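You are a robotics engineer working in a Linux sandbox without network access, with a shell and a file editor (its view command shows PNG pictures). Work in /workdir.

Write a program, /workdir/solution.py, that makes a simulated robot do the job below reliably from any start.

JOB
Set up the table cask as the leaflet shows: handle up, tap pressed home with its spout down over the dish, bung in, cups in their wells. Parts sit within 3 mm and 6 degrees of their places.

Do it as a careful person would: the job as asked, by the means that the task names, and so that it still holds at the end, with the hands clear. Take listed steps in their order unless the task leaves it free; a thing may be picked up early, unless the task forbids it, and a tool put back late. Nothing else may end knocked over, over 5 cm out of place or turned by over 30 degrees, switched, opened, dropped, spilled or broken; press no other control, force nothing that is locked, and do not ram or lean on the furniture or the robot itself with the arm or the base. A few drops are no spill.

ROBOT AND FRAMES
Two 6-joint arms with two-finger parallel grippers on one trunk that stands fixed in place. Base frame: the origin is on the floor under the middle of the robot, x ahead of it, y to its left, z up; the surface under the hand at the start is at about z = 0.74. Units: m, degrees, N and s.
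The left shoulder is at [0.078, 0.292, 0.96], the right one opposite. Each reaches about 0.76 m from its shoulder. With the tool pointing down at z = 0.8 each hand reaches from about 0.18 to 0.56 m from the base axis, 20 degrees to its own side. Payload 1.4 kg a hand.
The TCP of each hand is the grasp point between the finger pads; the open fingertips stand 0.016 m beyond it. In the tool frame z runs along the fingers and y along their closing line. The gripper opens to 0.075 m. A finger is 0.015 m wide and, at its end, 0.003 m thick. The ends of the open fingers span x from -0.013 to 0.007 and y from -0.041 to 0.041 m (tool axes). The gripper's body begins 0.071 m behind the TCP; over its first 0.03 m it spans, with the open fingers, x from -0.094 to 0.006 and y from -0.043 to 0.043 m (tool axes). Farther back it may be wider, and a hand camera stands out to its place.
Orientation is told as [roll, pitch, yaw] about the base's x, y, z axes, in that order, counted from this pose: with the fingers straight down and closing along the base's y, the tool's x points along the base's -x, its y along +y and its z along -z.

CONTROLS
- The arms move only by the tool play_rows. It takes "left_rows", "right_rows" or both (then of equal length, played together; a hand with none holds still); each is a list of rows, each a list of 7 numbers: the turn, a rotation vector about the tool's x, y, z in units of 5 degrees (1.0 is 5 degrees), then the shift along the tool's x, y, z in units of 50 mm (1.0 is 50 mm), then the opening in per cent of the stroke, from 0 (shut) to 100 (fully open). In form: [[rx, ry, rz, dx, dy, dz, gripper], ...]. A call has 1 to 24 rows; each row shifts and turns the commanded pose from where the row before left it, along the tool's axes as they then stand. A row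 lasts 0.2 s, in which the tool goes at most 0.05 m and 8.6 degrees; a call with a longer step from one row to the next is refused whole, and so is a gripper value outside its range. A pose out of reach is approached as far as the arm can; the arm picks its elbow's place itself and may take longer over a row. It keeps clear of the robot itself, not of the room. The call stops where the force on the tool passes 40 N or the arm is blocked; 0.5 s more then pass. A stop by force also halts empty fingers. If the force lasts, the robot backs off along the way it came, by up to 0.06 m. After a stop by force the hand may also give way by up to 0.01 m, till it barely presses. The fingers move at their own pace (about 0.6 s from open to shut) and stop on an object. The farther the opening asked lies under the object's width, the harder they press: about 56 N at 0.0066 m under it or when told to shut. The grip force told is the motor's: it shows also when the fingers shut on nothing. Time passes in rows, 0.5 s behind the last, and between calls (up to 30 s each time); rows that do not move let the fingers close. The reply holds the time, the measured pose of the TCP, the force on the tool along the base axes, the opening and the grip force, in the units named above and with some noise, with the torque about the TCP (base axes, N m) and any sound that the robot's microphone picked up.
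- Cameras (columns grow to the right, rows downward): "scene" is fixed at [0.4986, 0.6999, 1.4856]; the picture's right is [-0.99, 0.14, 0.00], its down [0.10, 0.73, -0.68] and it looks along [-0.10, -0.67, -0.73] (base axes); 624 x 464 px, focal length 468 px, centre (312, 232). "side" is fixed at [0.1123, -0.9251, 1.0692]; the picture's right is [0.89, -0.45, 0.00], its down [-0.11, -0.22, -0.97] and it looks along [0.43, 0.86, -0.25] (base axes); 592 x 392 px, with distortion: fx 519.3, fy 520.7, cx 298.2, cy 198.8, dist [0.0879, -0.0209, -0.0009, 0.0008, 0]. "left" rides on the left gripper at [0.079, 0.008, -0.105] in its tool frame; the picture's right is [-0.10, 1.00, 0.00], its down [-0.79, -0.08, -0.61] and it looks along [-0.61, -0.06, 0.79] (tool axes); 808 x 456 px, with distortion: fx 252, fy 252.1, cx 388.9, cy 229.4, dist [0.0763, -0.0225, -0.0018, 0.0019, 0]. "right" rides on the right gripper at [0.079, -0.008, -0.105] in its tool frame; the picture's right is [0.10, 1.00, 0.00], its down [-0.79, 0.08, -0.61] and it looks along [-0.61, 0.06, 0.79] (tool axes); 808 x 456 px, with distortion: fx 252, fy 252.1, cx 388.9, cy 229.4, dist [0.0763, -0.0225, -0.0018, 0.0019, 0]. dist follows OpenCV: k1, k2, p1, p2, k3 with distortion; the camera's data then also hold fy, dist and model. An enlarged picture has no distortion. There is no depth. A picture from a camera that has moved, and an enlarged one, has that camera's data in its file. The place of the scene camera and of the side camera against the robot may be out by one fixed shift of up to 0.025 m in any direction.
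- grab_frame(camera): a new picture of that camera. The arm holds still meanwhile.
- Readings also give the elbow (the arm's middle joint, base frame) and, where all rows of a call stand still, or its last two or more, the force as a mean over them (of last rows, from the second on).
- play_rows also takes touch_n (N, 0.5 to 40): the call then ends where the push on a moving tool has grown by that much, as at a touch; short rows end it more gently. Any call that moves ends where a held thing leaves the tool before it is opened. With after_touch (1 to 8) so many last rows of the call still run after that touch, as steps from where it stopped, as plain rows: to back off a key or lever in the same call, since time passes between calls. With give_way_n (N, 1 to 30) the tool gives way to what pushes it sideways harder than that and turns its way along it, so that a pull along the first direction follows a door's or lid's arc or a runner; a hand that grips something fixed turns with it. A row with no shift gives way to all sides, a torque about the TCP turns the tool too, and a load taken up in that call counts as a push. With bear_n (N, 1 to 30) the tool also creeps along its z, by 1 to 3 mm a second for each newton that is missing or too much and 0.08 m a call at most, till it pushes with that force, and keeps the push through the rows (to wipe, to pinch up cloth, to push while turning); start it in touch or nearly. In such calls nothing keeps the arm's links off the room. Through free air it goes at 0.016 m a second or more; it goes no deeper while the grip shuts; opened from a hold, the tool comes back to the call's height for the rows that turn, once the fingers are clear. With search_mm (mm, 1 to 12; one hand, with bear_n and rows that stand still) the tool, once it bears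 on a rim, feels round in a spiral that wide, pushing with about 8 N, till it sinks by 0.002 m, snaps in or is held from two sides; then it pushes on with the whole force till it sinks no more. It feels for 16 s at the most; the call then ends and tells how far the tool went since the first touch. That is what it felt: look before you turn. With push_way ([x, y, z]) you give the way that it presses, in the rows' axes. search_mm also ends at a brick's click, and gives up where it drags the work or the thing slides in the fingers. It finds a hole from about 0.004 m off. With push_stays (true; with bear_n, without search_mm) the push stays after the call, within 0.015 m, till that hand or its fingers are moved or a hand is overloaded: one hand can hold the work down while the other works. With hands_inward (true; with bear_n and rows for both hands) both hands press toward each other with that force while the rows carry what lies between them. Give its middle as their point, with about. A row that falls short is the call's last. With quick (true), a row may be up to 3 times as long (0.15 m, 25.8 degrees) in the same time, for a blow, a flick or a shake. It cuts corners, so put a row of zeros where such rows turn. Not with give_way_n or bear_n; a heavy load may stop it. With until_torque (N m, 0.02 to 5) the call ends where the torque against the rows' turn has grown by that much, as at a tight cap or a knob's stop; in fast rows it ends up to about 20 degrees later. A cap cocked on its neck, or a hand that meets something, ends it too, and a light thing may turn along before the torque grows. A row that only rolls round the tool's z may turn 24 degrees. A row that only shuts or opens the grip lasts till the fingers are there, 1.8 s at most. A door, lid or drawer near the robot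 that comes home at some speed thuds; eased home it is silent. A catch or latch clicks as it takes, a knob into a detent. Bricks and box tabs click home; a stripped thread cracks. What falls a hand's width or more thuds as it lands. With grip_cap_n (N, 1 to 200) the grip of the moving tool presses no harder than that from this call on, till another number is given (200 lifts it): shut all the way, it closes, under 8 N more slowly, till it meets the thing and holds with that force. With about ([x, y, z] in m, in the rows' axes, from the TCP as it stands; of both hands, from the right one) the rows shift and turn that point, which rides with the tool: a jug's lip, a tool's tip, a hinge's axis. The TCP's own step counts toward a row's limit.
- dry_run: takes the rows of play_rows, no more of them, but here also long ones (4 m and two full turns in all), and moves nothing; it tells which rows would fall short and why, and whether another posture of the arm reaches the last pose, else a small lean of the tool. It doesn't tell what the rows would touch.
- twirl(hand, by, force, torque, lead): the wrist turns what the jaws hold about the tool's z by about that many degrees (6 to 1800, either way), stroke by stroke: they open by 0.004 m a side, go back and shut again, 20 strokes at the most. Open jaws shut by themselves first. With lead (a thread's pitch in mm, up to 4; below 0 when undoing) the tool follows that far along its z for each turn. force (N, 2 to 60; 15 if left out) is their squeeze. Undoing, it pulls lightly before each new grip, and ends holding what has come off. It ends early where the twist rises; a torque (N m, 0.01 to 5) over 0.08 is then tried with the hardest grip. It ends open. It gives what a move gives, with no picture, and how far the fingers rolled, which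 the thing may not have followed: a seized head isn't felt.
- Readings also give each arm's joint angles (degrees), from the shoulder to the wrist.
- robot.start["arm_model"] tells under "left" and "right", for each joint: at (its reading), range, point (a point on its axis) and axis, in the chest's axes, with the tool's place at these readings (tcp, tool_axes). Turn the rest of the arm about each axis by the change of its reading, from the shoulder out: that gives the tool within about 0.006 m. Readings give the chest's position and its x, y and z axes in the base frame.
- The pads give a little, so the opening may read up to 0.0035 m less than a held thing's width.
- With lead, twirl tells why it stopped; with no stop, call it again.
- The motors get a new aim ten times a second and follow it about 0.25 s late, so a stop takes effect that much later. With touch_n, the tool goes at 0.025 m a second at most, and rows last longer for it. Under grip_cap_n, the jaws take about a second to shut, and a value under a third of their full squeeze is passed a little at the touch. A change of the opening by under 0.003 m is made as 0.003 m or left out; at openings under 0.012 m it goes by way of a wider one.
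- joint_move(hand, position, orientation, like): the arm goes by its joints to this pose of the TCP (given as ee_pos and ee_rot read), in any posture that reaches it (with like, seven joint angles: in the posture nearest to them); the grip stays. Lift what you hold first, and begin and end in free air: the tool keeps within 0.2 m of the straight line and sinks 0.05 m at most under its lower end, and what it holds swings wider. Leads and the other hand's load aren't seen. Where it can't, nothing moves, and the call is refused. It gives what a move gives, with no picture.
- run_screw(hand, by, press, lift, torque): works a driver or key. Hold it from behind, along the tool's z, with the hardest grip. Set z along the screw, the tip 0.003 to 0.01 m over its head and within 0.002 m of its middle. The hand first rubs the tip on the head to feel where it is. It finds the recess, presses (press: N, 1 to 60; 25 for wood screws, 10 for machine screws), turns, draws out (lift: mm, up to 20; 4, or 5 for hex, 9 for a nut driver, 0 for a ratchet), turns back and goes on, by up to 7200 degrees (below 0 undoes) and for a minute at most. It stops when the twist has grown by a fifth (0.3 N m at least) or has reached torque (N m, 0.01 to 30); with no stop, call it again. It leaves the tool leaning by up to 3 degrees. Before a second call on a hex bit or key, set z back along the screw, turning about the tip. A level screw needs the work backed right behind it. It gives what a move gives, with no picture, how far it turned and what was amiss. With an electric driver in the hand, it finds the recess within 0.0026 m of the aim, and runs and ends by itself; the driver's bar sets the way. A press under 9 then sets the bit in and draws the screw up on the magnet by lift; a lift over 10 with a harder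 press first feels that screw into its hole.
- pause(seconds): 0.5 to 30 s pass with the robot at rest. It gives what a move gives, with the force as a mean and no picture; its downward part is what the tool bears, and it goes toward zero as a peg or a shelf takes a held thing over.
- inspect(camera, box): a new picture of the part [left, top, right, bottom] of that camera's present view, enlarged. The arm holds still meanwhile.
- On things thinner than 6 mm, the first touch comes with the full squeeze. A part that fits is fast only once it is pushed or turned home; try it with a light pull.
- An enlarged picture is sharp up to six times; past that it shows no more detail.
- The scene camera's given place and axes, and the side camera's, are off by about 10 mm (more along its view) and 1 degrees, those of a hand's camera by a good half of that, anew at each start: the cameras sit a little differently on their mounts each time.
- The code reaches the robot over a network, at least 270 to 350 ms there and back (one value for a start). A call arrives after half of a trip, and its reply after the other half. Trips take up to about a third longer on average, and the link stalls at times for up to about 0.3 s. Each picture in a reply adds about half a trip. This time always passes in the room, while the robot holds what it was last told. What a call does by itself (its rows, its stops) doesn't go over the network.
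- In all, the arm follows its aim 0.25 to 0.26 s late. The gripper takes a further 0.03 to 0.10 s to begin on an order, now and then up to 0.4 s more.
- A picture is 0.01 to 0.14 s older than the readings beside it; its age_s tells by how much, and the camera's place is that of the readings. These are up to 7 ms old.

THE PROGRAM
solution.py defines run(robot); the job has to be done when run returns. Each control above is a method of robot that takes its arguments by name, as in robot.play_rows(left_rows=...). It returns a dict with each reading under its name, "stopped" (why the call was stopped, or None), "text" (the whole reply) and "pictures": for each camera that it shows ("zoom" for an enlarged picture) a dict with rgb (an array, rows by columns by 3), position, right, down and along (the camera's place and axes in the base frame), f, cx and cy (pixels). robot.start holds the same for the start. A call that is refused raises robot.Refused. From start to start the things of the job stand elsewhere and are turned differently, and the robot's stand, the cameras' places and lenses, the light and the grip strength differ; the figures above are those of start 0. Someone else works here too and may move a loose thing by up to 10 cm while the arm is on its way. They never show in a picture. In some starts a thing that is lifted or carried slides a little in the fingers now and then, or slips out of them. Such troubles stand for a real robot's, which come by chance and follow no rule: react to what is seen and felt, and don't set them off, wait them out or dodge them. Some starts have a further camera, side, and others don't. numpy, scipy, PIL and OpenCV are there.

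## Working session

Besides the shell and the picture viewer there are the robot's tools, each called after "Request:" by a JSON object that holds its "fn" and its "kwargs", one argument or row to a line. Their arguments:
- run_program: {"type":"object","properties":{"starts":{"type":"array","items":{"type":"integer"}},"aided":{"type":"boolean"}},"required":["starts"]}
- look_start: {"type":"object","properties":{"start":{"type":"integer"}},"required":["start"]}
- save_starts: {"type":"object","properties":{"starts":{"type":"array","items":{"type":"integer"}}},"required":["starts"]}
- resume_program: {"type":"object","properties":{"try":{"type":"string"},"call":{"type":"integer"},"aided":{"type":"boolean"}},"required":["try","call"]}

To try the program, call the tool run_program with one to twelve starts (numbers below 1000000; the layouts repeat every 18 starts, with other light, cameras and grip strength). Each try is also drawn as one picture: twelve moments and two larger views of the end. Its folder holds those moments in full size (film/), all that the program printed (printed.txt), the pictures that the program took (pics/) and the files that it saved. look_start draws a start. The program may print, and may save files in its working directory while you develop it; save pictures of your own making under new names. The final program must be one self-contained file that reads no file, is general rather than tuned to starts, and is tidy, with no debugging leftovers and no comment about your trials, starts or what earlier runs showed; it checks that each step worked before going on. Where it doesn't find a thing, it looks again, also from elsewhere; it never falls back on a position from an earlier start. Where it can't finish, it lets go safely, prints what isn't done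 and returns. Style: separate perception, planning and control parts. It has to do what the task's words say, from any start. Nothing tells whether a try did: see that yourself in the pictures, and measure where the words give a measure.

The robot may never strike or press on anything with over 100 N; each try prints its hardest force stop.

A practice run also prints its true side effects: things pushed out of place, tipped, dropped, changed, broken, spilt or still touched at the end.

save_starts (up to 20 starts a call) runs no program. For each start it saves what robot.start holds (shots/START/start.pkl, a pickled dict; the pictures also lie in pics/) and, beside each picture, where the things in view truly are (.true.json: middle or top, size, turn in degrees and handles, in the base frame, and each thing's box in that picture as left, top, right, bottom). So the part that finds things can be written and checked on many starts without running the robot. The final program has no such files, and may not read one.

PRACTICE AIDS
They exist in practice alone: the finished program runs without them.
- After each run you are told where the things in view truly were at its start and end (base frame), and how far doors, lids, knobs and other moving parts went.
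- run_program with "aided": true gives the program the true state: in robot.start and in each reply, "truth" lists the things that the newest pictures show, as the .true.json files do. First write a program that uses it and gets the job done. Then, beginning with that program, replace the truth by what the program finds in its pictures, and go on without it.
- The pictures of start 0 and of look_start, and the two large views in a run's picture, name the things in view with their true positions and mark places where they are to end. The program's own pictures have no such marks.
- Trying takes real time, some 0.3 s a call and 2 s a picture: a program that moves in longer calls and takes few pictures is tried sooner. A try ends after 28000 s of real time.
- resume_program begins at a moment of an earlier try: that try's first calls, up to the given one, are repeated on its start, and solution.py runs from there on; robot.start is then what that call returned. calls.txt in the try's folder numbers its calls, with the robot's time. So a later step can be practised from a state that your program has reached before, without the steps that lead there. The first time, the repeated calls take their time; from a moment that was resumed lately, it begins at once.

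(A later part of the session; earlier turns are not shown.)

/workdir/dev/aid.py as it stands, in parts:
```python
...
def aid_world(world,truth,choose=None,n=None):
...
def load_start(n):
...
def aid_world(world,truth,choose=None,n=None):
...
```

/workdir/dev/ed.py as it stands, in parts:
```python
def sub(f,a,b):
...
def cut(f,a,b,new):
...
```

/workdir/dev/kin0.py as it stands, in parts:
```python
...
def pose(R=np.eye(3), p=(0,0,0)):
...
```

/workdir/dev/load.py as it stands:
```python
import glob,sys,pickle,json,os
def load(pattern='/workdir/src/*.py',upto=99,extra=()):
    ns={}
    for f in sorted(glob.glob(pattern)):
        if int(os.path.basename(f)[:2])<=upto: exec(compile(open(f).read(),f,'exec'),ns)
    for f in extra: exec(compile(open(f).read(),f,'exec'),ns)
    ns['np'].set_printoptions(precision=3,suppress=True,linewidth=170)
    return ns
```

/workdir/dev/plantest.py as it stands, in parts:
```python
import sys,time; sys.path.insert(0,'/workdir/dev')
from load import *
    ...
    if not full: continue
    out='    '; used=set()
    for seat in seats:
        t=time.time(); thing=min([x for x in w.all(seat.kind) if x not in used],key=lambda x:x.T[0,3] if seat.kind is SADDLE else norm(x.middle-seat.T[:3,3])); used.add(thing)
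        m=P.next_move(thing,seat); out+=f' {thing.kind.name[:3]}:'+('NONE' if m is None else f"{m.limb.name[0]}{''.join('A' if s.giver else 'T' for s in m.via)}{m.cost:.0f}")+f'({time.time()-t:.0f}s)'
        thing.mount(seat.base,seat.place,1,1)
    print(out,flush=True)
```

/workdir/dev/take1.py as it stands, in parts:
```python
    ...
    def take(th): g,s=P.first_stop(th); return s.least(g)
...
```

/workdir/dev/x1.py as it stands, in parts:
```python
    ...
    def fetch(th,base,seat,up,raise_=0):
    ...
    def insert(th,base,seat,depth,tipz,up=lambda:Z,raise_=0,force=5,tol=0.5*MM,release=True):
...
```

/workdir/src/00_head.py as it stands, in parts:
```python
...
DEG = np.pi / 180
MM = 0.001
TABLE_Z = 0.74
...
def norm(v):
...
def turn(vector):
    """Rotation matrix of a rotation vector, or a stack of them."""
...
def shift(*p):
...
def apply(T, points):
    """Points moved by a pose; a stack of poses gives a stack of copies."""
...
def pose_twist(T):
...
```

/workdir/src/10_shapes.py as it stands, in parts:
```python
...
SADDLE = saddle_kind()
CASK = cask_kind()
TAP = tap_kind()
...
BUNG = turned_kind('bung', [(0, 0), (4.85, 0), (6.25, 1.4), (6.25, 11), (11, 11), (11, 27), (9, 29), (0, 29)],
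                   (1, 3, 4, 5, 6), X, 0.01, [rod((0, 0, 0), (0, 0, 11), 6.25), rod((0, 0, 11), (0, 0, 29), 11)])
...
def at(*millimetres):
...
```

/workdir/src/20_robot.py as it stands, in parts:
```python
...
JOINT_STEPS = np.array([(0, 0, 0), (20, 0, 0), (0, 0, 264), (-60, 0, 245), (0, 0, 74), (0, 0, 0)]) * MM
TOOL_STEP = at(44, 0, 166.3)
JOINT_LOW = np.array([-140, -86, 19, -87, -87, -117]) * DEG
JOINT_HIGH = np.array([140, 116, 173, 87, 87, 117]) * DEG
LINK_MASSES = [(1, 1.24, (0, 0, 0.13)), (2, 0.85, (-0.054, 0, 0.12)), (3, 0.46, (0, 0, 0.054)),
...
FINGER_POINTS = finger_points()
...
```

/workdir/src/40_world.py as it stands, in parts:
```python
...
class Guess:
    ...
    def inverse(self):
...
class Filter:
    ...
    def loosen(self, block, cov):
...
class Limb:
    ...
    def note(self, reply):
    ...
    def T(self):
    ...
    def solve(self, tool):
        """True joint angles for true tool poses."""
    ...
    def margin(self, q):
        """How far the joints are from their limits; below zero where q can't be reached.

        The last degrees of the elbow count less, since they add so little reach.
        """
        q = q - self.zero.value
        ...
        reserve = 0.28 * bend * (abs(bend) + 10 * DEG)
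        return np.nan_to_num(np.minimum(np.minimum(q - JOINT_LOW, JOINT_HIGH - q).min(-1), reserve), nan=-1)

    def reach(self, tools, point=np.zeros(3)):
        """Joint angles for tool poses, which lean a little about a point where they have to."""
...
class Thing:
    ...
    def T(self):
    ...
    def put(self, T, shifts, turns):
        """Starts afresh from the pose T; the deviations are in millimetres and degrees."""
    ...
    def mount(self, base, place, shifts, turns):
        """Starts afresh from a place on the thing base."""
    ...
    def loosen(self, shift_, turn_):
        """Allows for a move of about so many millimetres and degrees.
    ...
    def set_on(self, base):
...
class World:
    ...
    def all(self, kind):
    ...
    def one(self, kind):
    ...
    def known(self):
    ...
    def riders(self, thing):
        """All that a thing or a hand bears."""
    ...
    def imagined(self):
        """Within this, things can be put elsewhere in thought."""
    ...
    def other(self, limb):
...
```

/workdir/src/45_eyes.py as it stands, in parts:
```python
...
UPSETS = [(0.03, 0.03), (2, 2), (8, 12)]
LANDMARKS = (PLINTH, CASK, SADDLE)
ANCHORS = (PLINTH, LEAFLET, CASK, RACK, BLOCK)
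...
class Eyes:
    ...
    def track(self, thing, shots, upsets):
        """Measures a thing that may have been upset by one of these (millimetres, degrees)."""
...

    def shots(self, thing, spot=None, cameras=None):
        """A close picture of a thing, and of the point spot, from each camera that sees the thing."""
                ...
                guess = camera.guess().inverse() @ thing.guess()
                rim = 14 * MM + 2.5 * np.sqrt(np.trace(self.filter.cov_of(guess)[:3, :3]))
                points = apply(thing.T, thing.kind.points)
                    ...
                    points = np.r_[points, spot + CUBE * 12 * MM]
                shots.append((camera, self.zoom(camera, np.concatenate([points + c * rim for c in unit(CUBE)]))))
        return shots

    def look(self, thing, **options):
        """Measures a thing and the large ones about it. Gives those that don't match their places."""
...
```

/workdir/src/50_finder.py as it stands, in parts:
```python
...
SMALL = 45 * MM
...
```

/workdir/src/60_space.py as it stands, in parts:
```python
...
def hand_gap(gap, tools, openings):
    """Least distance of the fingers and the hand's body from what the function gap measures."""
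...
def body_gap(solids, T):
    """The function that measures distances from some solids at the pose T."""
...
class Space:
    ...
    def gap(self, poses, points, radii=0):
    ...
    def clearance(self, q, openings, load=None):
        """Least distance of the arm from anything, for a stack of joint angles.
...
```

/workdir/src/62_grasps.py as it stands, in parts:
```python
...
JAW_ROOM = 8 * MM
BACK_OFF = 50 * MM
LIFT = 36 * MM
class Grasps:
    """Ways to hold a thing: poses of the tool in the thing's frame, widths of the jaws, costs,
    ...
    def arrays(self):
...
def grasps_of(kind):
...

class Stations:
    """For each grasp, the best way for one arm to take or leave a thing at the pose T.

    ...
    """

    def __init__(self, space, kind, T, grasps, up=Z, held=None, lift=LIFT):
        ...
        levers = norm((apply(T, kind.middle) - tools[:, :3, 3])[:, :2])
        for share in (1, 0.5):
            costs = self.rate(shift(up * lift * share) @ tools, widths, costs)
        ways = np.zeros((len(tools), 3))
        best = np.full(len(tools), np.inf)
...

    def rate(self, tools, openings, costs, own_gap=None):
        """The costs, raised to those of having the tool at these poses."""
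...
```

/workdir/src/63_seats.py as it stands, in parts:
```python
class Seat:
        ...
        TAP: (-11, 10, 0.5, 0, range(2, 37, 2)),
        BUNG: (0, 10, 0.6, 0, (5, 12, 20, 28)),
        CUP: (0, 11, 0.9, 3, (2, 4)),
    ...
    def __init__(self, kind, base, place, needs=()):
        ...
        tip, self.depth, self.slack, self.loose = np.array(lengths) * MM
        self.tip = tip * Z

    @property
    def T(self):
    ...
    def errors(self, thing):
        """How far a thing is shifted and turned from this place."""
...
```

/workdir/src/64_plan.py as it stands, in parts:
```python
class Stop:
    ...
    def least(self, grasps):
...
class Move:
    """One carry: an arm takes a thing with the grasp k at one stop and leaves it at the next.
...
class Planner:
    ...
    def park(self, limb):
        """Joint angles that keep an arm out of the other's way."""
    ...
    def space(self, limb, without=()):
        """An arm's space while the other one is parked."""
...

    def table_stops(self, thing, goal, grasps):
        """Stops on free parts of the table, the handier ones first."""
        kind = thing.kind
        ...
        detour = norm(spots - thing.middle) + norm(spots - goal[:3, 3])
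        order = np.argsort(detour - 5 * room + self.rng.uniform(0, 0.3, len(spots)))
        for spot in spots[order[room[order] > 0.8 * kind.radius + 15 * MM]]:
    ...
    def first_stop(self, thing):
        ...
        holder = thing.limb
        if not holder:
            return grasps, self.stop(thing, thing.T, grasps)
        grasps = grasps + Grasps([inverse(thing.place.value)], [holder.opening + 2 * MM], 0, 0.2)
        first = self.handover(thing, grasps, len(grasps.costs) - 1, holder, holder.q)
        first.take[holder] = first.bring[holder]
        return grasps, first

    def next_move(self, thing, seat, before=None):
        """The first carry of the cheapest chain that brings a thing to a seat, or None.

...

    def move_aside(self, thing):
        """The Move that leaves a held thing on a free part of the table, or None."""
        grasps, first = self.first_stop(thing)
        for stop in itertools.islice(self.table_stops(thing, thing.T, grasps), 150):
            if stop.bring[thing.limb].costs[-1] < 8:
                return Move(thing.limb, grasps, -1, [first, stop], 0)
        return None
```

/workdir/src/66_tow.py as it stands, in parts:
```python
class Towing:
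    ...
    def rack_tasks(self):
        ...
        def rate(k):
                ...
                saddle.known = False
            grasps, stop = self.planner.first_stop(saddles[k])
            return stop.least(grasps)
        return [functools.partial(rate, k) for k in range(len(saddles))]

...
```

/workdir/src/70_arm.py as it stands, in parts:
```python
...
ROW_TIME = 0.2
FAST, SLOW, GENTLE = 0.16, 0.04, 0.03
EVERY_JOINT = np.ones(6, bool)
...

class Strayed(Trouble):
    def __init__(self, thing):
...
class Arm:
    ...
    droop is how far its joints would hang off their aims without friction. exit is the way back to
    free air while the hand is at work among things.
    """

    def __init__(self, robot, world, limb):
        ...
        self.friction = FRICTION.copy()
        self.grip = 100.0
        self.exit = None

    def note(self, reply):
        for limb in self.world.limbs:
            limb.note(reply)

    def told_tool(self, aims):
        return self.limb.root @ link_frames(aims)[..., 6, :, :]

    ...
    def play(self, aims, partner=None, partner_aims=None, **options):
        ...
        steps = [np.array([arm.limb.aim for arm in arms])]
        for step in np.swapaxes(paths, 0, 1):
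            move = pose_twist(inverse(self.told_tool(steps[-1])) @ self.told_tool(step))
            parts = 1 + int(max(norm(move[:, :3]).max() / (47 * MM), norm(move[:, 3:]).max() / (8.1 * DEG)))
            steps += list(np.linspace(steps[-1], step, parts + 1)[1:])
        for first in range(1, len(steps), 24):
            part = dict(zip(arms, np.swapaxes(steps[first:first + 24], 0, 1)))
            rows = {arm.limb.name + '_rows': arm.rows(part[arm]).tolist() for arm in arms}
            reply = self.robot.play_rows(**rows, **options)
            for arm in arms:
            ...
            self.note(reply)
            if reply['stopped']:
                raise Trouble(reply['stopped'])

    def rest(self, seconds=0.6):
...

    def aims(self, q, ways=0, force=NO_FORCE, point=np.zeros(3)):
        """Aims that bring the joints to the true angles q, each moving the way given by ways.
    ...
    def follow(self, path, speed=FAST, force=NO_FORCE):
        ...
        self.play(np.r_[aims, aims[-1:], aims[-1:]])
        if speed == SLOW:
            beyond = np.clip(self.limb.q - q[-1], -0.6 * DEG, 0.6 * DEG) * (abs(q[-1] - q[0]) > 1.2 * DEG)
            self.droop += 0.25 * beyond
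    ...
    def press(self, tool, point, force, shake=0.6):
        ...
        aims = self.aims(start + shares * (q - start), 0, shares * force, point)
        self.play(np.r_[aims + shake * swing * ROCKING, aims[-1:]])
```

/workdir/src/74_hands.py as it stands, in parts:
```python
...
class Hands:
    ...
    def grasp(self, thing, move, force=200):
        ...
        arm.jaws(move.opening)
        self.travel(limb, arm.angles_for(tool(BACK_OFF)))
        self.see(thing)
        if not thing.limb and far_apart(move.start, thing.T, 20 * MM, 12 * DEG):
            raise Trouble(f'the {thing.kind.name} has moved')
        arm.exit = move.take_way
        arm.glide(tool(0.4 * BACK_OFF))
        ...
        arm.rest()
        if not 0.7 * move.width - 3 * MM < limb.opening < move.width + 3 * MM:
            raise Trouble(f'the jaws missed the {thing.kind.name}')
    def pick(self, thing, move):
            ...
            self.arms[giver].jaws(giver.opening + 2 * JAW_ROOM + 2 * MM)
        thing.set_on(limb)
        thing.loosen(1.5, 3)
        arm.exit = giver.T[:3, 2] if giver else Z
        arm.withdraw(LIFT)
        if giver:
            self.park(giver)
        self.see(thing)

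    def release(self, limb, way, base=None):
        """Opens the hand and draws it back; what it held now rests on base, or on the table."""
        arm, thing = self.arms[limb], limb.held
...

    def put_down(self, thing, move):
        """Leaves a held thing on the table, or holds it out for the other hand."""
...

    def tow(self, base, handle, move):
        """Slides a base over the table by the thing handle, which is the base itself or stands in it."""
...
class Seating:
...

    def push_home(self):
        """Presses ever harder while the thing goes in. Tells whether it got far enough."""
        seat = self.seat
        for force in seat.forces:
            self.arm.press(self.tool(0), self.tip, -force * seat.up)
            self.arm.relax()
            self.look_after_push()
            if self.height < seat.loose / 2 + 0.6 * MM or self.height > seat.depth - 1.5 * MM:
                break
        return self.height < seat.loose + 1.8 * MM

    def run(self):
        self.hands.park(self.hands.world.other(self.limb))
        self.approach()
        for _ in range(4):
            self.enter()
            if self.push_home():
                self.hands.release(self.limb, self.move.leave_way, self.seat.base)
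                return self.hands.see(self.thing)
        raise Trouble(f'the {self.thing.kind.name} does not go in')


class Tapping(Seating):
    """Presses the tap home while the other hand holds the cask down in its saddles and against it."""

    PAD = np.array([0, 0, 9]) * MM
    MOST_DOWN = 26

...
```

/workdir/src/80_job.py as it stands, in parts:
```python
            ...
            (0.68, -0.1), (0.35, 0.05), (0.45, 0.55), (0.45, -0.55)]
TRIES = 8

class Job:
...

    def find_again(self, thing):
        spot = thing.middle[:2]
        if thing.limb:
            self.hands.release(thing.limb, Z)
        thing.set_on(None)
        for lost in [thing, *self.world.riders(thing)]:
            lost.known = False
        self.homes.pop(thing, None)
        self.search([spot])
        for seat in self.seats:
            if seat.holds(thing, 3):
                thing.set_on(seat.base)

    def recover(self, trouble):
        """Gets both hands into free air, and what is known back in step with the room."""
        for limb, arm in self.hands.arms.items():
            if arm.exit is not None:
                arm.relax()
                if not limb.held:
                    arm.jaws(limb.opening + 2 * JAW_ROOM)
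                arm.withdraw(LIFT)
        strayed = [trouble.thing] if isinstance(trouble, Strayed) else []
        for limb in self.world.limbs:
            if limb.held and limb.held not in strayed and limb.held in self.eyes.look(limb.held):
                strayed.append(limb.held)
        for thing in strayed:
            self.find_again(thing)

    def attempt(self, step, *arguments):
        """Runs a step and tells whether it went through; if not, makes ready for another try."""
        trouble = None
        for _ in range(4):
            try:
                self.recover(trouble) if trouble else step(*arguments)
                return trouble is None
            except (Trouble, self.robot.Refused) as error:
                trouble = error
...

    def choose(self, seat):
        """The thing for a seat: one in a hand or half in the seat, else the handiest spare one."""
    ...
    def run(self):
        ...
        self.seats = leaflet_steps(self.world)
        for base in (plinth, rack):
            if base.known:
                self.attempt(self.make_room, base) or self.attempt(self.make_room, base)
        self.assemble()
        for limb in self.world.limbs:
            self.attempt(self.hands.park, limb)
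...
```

```bash
cd /workdir; cat > /tmp/e5.py <<'E'
import sys; sys.path.insert(0,'/workdir/dev')
from ed import *
f='src/62_grasps.py'
sub(f,'''class Stations:''','''def askew(kind, grasps):
    """The grasps again, each turned off its closing line; the thing turns to suit as the jaws shut."""
    leans = at(0, 0, 9) @ pose(turn(np.array([X, -X, Z, -Z]) * 24 * DEG)) @ at(0, 0, -9)
    tools = (grasps.tools[:, None] @ leans).reshape(-1, 4, 4)
    widths, costs, holds = (np.repeat(a, len(leans)) for a in grasps.arrays()[1:])
    turned = Grasps(tools, widths + 5 * MM, costs + 9, holds)
    return turned[hand_gap(body_gap(kind.solids, np.eye(4)), tools, turned.openings) > 1.6 * MM]


def tips_over(kind, T, grasp):
    """Whether this is the upright cask held by its handle, which would swing in the jaws if lifted."""
    return (kind is CASK and T[2, 2] > 0.9) & (grasp[..., 1, 3] > 55 * MM)


def tipping(T):
    """Moves that tip the upright cask over on the table till its handle is nearly on top, then lift it."""
    middle = apply(T, 70 * MM * Z)
    turns = shift(middle) @ pose(turn(np.outer(np.linspace(0, 72, 9) * DEG, T[:3, 0]))) @ shift(-middle)
    lowest = apply(turns @ T, CASK.points)[..., 2].min(1)
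    moves = shift(np.outer(lowest[0] - lowest + 2 * MM, Z)) @ turns
    return np.r_[moves[1:], [shift(Z * LIFT) @ moves[-1]]]


class Stations:''')
sub(f,'''        for share in (1, 0.5):
            costs = self.rate(shift(up * lift * share) @ tools, widths, costs)
''','''        tipped = np.tile(tips_over(kind, T, grasps.tools), len(kind.same))
        for share in (1, 0.5):
            costs = self.rate(shift(up * lift * share) @ tools, widths, costs)
        if tipped.any():
            moves = tipping(T)[2::2]
            if min(gap(moves @ T, kind.points).min() for gap in space.gaps) < 6 * MM:
                costs[tipped] = np.inf
            for move in moves:
                costs = np.where(tipped, self.rate(move @ tools, widths, np.where(tipped, costs, np.inf)), costs)
            levers[tipped] = 0
''')
f='src/64_plan.py'
sub(f,'''        if not holder:
            return grasps, self.stop(thing, thing.T, grasps)
''','''        if not holder:
            first = self.stop(thing, thing.T, grasps)
            if thing.kind.radius < SMALL and first.least(grasps) > 13:
                turned = askew(thing.kind, grasps)
                costs = np.min([take.costs for take in self.stop(thing, thing.T, turned).take.values()], 0)
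                grasps = grasps + turned[np.argsort(costs)[:40]]
                first = self.stop(thing, thing.T, grasps)
            return grasps, first
''')
cut(f,"    def move_aside(",None,'''    def move_aside(self, thing):
        """The Move that leaves a thing on a free and handy part of the table, or None."""
        grasps, first = self.first_stop(thing)
        moves = []
        for count, stop in enumerate(itertools.islice(self.table_stops(thing, thing.T, grasps, 0), 200)):
            for limb in [thing.limb] if thing.limb else self.world.limbs:
                costs = first.take[limb].costs + stop.bring[limb].costs + grasps.costs + 2 * stop.least(grasps)
                if np.isfinite(costs.min()):
                    moves.append(Move(limb, grasps, costs.argmin(), [first, stop], costs.min()))
            if len(moves) > 12 or moves and count > 40:
                break
        return min(moves, key=lambda move: move.cost, default=None)

    def pick_cost(self, thing):
        grasps, first = self.first_stop(thing)
        return first.least(grasps)

    def shut_in(self, seats):
        """The small things that are far easier to take now than when the cask lies in its saddles."""
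        small = [thing for thing in self.world.known() if thing.kind.radius < SMALL and not thing.base]
        with self.world.imagined():
            for thing, seat in zip([*self.world.all(SADDLE), self.world.one(CASK)],
                                   [seat for seat in seats if seat.kind in (SADDLE, CASK)]):
                thing.mount(seat.base, seat.place, 1, 1)
            later = {thing: self.pick_cost(thing) for thing in small}
        return [thing for thing in small if later[thing] > 9 and later[thing] > self.pick_cost(thing) + 3]
''')
sub(f,'''    def table_stops(self, thing, goal, grasps):
        """Stops on free parts of the table, the handier ones first."""''','''    def table_stops(self, thing, goal, grasps, haste=1):
        """Stops on free parts of the table: first the roomy ones and, with haste, those on the way."""''')
sub(f,"order = np.argsort(detour - 5 * room","order = np.argsort((0.3 + 0.7 * haste) * detour - 5 * room")
f='src/66_tow.py'
sub(f,'''            grasps, stop = self.planner.first_stop(saddles[k])
            return stop.least(grasps)
''','''            return self.planner.pick_cost(saddles[k])
''')
f='src/40_world.py'
sub(f,'''        return np.nan_to_num(np.minimum(np.minimum(q - JOINT_LOW, JOINT_HIGH - q).min(-1), reserve), nan=-1)
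''','''        pitches = np.cumsum(q[..., 1:4], -1)
        out = np.sin(pitches) @ JOINT_STEPS[2:5, 2] + np.cos(pitches) @ JOINT_STEPS[2:5, 0]
        limits = np.minimum(q - JOINT_LOW, JOINT_HIGH - q).min(-1)
        return np.nan_to_num(np.min([limits, reserve, 5 * (out - 50 * MM)], 0), nan=-1)
''')
sub(f,'''        The last degrees of the elbow count less, since they add so little reach.
''','''        The last degrees of the elbow count less, since they add so little reach. The wrist has to
        keep off the first joint's axis.
''')
sub('src/20_robot.py',"[-140, -86, 19, -87, -87, -117]","[-140, -86, 19, -87, -82, -117]")
sub('src/20_robot.py',"[140, 116, 173, 87, 87, 117]","[140, 116, 173, 87, 82, 117]")
f='src/70_arm.py'
sub(f,'''        for step in np.swapaxes(paths, 0, 1):
            move = pose_twist(inverse(self.told_tool(steps[-1])) @ self.told_tool(step))
            parts = 1 + int(max(norm(move[:, :3]).max() / (47 * MM), norm(move[:, 3:]).max() / (8.1 * DEG)))
            steps += list(np.linspace(steps[-1], step, parts + 1)[1:])
''','''        for step in np.swapaxes(paths, 0, 1):
            for count in itertools.count(2):
                parts = np.linspace(steps[-1], step, count)
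                moves = pose_twist(inverse(self.told_tool(parts[:-1])) @ self.told_tool(parts[1:]))
                if norm(moves[..., :3]).max() < 48 * MM and norm(moves[..., 3:]).max() < 8.3 * DEG:
                    break
            steps += list(parts[1:])
''')
sub(f,'''            if reply['stopped']:
                raise Trouble(reply['stopped'])
''','''            if reply['stopped']:
                raise (Blocked if 'blocked' in reply['stopped'] else Trouble)(reply['stopped'])
''')
sub(f,'''class Strayed(Trouble):''','''class Blocked(Trouble):
    """The arm has stopped against something."""


class Strayed(Trouble):''')
sub(f,'''            limb.note(reply)

''','''            limb.note(reply)
        self.snapped |= 'snap' in reply['text']

''')
sub(f,"        self.exit = None\n\n    def note","        self.exit = None\n        self.snapped = False\n\n    def note")
sub(f,'''    free air while the hand is at work among things.
''','''    free air while the hand is at work among things. snapped tells that a part was heard to go home.
''')
sub(f,'''        if speed == SLOW:
            beyond''','''        if abs(self.limb.aim - self.limb.reading).max() > 15 * DEG:
            self.take_over()
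            raise Trouble('the arm did not follow')
        if speed == SLOW:
            beyond''')
sub(f,'''        self.play(np.r_[aims + shake * swing * ROCKING, aims[-1:]])
''','''        with contextlib.suppress(Blocked):
            self.play(np.r_[aims + shake * swing * ROCKING, aims[-1:]])
''')
f='src/74_hands.py'
sub(f,'''        self.travel(limb, arm.angles_for(tool(BACK_OFF)))
        self.see(thing)
''','''        self.travel(limb, arm.angles_for(tool(BACK_OFF)))
        if thing.base is None:
            thing.loosen(1, 3)
        self.see(thing)
''')
sub(f,"0.7 * move.width - 3 * MM < limb.opening < move.width + 3 * MM","0.7 * move.width - 6 * MM < limb.opening < move.width + 4 * MM or limb.opening < 0.8 * MM")
sub(f,'''        thing.set_on(limb)
        thing.loosen(1.5, 3)
        arm.exit = giver.T[:3, 2] if giver else Z
        arm.withdraw(LIFT)
''','''        thing.set_on(limb)
        thing.loosen(1.5, 3)
        arm.gripped = limb.opening
        arm.exit = giver.T[:3, 2] if giver else Z
        if tips_over(thing.kind, thing.T, move.grasp):
            arm.follow(arm.angles_for(tipping(thing.T) @ limb.T), BRISK)
            arm.exit = None
        else:
            arm.withdraw(LIFT)
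''')
sub('src/70_arm.py',"FAST, SLOW, GENTLE = 0.16, 0.04, 0.03","FAST, BRISK, SLOW, GENTLE = 0.16, 0.08, 0.04, 0.03")
sub('src/70_arm.py',"        self.grip = 100.0\n","        self.grip = 100.0\n        self.gripped = 0.0\n")
sub('src/70_arm.py',"snapped tells that a part was heard to go home.\n","gripped is the opening at which the jaws\n    took hold. snapped tells that a part was heard to go home.\n")
cut(f,"    def put_down(","    def tow(",'''    def put_down(self, thing, move, by_sight=True):
        """Leaves a held thing on the table, or holds it out for the other hand."""
        limb = thing.limb
        arm = self.arms[limb]
        moves = shift(Z * LIFT)[None]
        if tips_over(thing.kind, move.goal, move.grasp):
            moves = tipping(move.goal)[::-1]

        def tools(moves):
            return moves @ move.goal @ inverse(thing.place.value)

        self.park(self.world.other(limb))
        self.travel(limb, arm.angles_for(tools(np.eye(4) if move.in_air else moves[0])))
        if move.in_air:
            return self.see(thing)
        if by_sight:
            self.check_grip(thing, move)
        arm.exit = Z
        arm.follow(arm.angles_for(tools(moves)), BRISK)
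        arm.glide(tools(at(0, 0, -3)), GENTLE)
        arm.relax()
        self.release(limb, move.leave_way)
        if by_sight:
            self.see(thing)

''')
cut(f,'''    def push_home(self):
        """Presses ever harder''',"class Tapping",'''    def push_home(self):
        """Presses ever harder while the thing goes in. Tells whether it got far enough."""
        seat, height = self.seat, np.inf
        self.arm.snapped = False
        for force in seat.forces:
            self.arm.press(self.tool(0), self.tip, -force * seat.up)
            self.arm.relax()
            self.look_after_push()
            before, height = height, self.height
            home = height < seat.loose / 2 + 0.6 * MM and not seat.tight
            stuck = height > seat.depth - 1.5 * MM or height > max(before - 0.4 * MM, seat.loose + 2.5 * MM)
            if home or stuck or self.arm.snapped:
                break
        return height < seat.loose + 1.8 * MM

    def run(self):
        self.hands.park(self.hands.world.other(self.limb))
        self.approach()
        for _ in range(4):
            self.enter()
            if self.push_home() or self.seat.tight and self.height < self.seat.depth - 4 * MM:
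                self.hands.release(self.limb, self.move.leave_way, self.seat.base)
                return self.hands.see(self.thing)
        raise Trouble(f'the {self.thing.kind.name} does not go in')


''')
sub(f,'''        for force in seat.forces:
            q = arm.angles_for(self.tool(max(self.height - 1 * MM, 0)), self.tip)
            arm.play(arm.aims(q, 0, -force * seat.up, self.tip) + swing,
                     self.helper, [self.helper_aims(force)] * len(swing))
            self.look_after_push()
            if self.height < 0.5 * MM or cradle.errors(seat.base)[0] > 12 * MM:
                break
''','''        arm.snapped = False
        for force in seat.forces:
            q = arm.angles_for(self.tool(max(self.height - 1 * MM, 0)), self.tip)
            with contextlib.suppress(Blocked):
                arm.play(arm.aims(q, 0, -force * seat.up, self.tip) + swing,
                         self.helper, [self.helper_aims(force)] * len(swing))
            if arm.snapped:
                break
            self.look_after_push()
            if cradle.errors(seat.base)[0] > 12 * MM or force > 10 and self.height > seat.depth - 1.5 * MM:
                break
''')
f='src/63_seats.py'
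sub(f,"        self.tip = tip * Z\n","        self.tip = tip * Z\n        self.tight = kind in (TAP, BUNG)\n")
sub(f,"(5, 12, 20, 28)","(5, 12, 20)")
f='src/80_job.py'
sub(f,"TRIES = 8","TRIES = 12")
cut(f,"    def find_again(","    def attempt(",'''    def find_again(self, thing):
        """Searches for a lost thing; one that is still in the jaws is first set down with care."""
        limb = thing.limb
        if limb and self.hands.arms[limb].holds():
            if self.eyes.track(thing, self.eyes.shots(thing, rim=40 * MM), GREAT_UPSETS):
                return
            move = self.planner.move_aside(thing)
            if move:
                self.hands.put_down(thing, move, by_sight=False)
        spot = thing.middle[:2]
        thing.set_on(None)
        for lost in [thing, *self.world.riders(thing)]:
            lost.known = False
        self.homes.pop(thing, None)
        self.search([spot])
        for seat in self.seats:
            if seat.holds(thing, 3):
                thing.set_on(seat.base)

    def recover(self, trouble):
        """Gets both hands into free air, and what is known back in step with the room."""
        strayed = [trouble.thing] if isinstance(trouble, Strayed) else []
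        for limb, arm in self.hands.arms.items():
            if arm.exit is not None:
                arm.relax()
                if not limb.held:
                    arm.jaws(limb.opening + 2 * JAW_ROOM)
                arm.withdraw(LIFT)
            if limb.held and limb.held not in strayed:
                arm.rest(1)
                if not arm.holds() or limb.held in self.eyes.look(limb.held):
                    strayed.append(limb.held)
        for thing in strayed:
            self.find_again(thing)

''')
sub(f,'''    def choose(self, seat):''','''    def fetch(self, thing):
        """Moves a thing to a handier part of the table."""
        if not thing.limb:
            move = self.planner.move_aside(thing)
            if move is None:
                return
            self.hands.pick(thing, move)
        self.empty_hands()

    def clear_the_way(self):
        """Fetches what the assembled parts would put out of reach."""
        for _ in range(4):
            for thing in self.planner.shut_in(self.seats)[:1]:
                self.attempt(self.fetch, thing) or self.attempt(self.empty_hands)

    def choose(self, seat):''')
sub(f,'''        for _ in range(4):
            for thing in self.planner.shut_in(self.seats)[:1]:
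                self.attempt(self.fetch, thing) or self.attempt(self.empty_hands)
''','''        for _ in range(5):
            things = self.planner.shut_in(self.seats)
            if not things:
                break
            self.attempt(self.fetch, things[0]) or self.attempt(self.empty_hands)
''')
sub(f,'''        for base in (plinth, rack):
            if base.known:
                self.attempt(self.make_room, base) or self.attempt(self.make_room, base)
''','''        for base in (plinth, rack):
            if base.known:
                self.attempt(self.make_room, base) or self.attempt(self.make_room, base)
        self.clear_the_way()
''')
sub('src/70_arm.py','''    def aims(self, q,''','''    def holds(self):
        """Whether the jaws still have what they took."""
        return self.limb.opening > max(0.35 * self.gripped, 0.6 * MM)

    def aims(self, q,''')
f='src/45_eyes.py'
sub(f,"LANDMARKS =","GREAT_UPSETS = [(8, 12), (14, 12), (8, 25), (15, 30), (15, 30)]\nLANDMARKS =")
sub(f,"def shots(self, thing, spot=None, cameras=None):","def shots(self, thing, spot=None, cameras=None, rim=14 * MM):")
sub(f,"                rim = 14 * MM + 2.5 *","                room = rim + 2.5 *")
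sub(f,"points + c * rim for","points + c * room for")
E
python /tmp/e5.py; cat > /tmp/p.py <<'E'
import sys; sys.path.insert(0,'/workdir/dev')
from ed import *
sub('dev/plantest.py',"    out='    '; used=set()\n","""    out='    '; used=set()
    for th in P.shut_in(seats):
        t=time.time(); m=P.move_aside(th); out+=f' FETCH {th.kind.name} '+('NONE' if m is None else f'{m.limb.name[0]}{m.cost:.0f} w{m.width/MM:.0f} {m.goal[:2,3].round(2)}')+f'({time.time()-t:.0f}s)'
        if m: th.put(m.goal,1,1)
""")
E
python /tmp/p.py; export OMP_NUM_THREADS=1; (python dev/plantest.py full 8 1 > /tmp/a.txt 2>&1 &  python dev/plantest.py full 7 4 > /tmp/b.txt 2>&1; wait); cat /tmp/a.txt /tmp/b.txt
```

```text
== 8 | plinth [0 0 0 0 0 0 0 0 0 0] 15s | saddle [0 5] tow [0. 0.] 12 l c5 w12 crowd 0 -> [0 0] 19s
     sad:l6(0s) sad:l6(0s) dis:l5(1s) cas:rT25(11s) tap:NONE(2s) bun:r4(1s) cup:r4(1s) cup:r8(1s) cup:r4(1s) cup:r4(1s)
== 1 | plinth [1 0 0 0 0 0 0 0 0 0] 11s | saddle [0 100] tow [-27.  27.] -12 l c6 w12 crowd 0 -> [0 1] 46s
     FETCH bung l7 w22 [0.43 0.5 ](6s) sad:l8(0s) sad:l7(0s) dis:l10(0s) cas:r5(1s) tap:lTA35(17s) bun:l4(1s) cup:r4(1s) cup:l6(1s) cup:r3(2s) cup:r5(1s)
== 7 | plinth [0 0 0 0 0 0 10 0 0 0] tow [-19.  -0.] -12 l c5 w14 crowd 0 -> [0 0 0 0 0 0 1 0 0 0] 212s | saddle [3 100] tow [ -0. -19.] -23 l c8 w13 crowd 0 -> [0 3] 30s
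     sad:l5(0s) sad:l8(0s) dis:l4(1s) cas:rT53(35s) tap:lTA29(10s) bun:l4(1s) cup:r9(1s) cup:l6(1s) cup:r3(2s) cup:r4(1s)
== 4 | plinth [0 0 0 0 0 0 0 0 0 0] 13s | saddle [0 100] tow [-13.  13.] -18 l c6 w12 crowd 0 -> [0 0] 37s
     FETCH tap l8 w4 [ 0.46 -0.07](6s) sad:l6(0s) sad:l6(1s) dis:l4(1s) cas:r5(1s) tap:rA30(13s) bun:l4(0s) cup:r4(1s) cup:l4(1s) cup:l4(2s) cup:l5(1s)
```

```bash
cd /workdir; cat > /tmp/t.py <<'E'
import sys,time; sys.path.insert(0,'/workdir/dev')
from load import *
globals().update(load(extra=['/workdir/dev/aid.py']))
n=8; st,tr=load_start(n); w=World(st); aid_world(w,tr,lambda th,G,t:pickle.load(open(f'/workdir/shots/{n}/tap.pkl','rb')) if th.kind is TAP else G[0],n); P=Planner(w); th=w.one(TAP); g=askew(TAP,grasps_of(TAP)); print(len(g.costs))
for l in w.limbs:
    tools=th.T@g.tools; q=l.solve(tools); m=l.margin(q); sp=P.space(l,[th]); k=np.flatnonzero(m>0); gap=sp.clearance(q[k],g.openings[k]); S=Stations(sp,TAP,th.T,g)
    for i in np.argsort(-gap)[:7]:
        j=k[i]; low=min(apply(tools[j]@shift(s*g.openings[j]/2*Y),FINGER_POINTS[s])[:,2].min() for s in (1,-1))-TABLE_Z
        print(l.name,round(g.widths[j]/MM),(g.tools[j][:3,3]/MM).round(),'tilt',round(np.degrees(np.arccos(-tools[j][2,2]))),'y',tools[j][:3,1].round(1),'margin',round(m[j]/DEG,1),'gap',round(gap[i]/MM,1),'low',round(low/MM,1),S.costs[j].round(1))
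E
python /tmp/t.py
```

```text
4758
left 52 [ 7.  3. 34.] tilt 37 y [ 0.3  0.9 -0.2] margin 0.3 gap -3.1 low -5.1 inf
left 52 [ 6.  3. 35.] tilt 45 y [ 0.3  0.9 -0.1] margin 8.0 gap -3.8 low -4.0 inf
left 52 [ 7. -1. 35.] tilt 45 y [-0.2  1.  -0.1] margin 4.0 gap -7.5 low -3.9 inf
left 56 [ 4.  7. 18.] tilt 49 y [0.9 0.2 0.3] margin 4.2 gap -9.0 low -11.0 inf
left 56 [ 8.  3. 18.] tilt 29 y [-0.9 -0.1 -0.4] margin 1.3 gap -9.9 low -11.9 inf
left 56 [ 5.  6. 18.] tilt 41 y [0.9 0.2 0.3] margin 1.2 gap -10.2 low -12.2 inf
left 23 [ 4.  7. 39.] tilt 57 y [-0.2  0.5 -0.8] margin 4.0 gap -11.1 low -13.1 inf
right 9 [16. 13. 32.] tilt 50 y [-0.9  0.3 -0.3] margin 3.3 gap -6.2 low 9.0 inf
right 56 [ 6. -6. 18.] tilt 50 y [-0.9  0.3 -0.3] margin 2.1 gap -10.1 low -10.7 inf
right 52 [ 7. -1. 35.] tilt 45 y [0.3 0.8 0.4] margin 4.9 gap -12.3 low -14.3 inf
right 52 [ 7. -4. 34.] tilt 48 y [-0.2  0.9  0.5] margin 4.1 gap -13.7 low -15.7 inf
right 56 [ 5. -6. 18.] tilt 58 y [-0.9  0.4 -0.2] margin 5.6 gap -15.9 low -8.9 inf
right 9 [15. 12. 32.] tilt 58 y [-0.9  0.4 -0.2] margin 7.1 gap -16.3 low 9.5 inf
right 52 [ 5. -1. 36.] tilt 54 y [-0.2  1.  -0.2] margin 5.5 gap -18.7 low -5.4 inf
```

```bash
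cd /workdir; wc src/* dev/*; ls runs | tail -20
```

```text
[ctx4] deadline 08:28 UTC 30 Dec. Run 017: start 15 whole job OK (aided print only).
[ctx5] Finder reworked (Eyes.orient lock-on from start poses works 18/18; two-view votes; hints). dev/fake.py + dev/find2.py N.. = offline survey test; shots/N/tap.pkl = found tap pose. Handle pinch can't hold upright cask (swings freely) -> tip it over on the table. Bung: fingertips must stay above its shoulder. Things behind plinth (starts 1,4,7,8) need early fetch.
   119    447   3486 src/00_head.py
   147    845   6861 src/05_mesh.py
   140   1001   6599 src/10_shapes.py
   120    883   5743 src/20_robot.py
   260   1517  12411 src/30_edges.py
   370   1804  15684 src/40_world.py
   149    842   7684 src/45_eyes.py
   269   1625  14470 src/50_finder.py
   146    767   6482 src/60_space.py
   185   1411   9551 src/62_grasps.py
    61    334   2504 src/63_seats.py
   230   1359  12224 src/64_plan.py
    89    560   4599 src/66_tow.py
   262   1493  12450 src/70_arm.py
   281   1122  11360 src/74_hands.py
   213    839   8988 src/80_job.py
    31    142   2198 dev/aid.py
    62    272   4067 dev/bundle.py
    67    254   4007 dev/calib.py
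    19     71   1284 dev/camview.py
    86    350   5007 dev/dbg.py
    19     60    902 dev/e1.py
    22     58   1051 dev/e2.py
    22     56   1320 dev/e3.py
    47    166   2896 dev/e4.py
    25     96   1595 dev/e5.py
    24     85   1316 dev/e6.py
     5     38    388 dev/ed.py
    14     37    975 dev/fake.py
    26    123   1506 dev/find1.py
    19    105   1323 dev/find2.py
    58    198   3545 dev/fingerfit.py
    23     83   1078 dev/jfit.py
    76    228   3342 dev/kin0.py
    26     88   1694 dev/kinfit0.py
    68    264   3956 dev/kinfit1.py
    15     50   1006 dev/leaf.py
    23     59   1454 dev/leaf2.py
     8     20    374 dev/load.py
    20     76   1091 dev/lock1.py
     0    191   2371 dev/par.json
    29    167   2138 dev/plantest.py
    21     64   1109 dev/reach1.py
    22     83   1396 dev/reach2.py
    30     83   1836 dev/roomfit.py
    48    123   3249 dev/shapes_p.py
    18     92   1177 dev/take1.py
    23     82   1262 dev/tow2.py
    47    178   2562 dev/x0.py
    66    235   5189 dev/x1.py
    28     90   1993 dev/x2.py
    22     62   1320 dev/x3.py
  4200  21278 214073 total
012_start15
012_start4
012_start8
012_start9
013_start8
013_start9
014_start12
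014_start5
014_start8
015_start12
015_start5
016_start15
016_start3
016_start5
016_start8
017_start15
017_start8
017_start9
018_start8
019_start8
```

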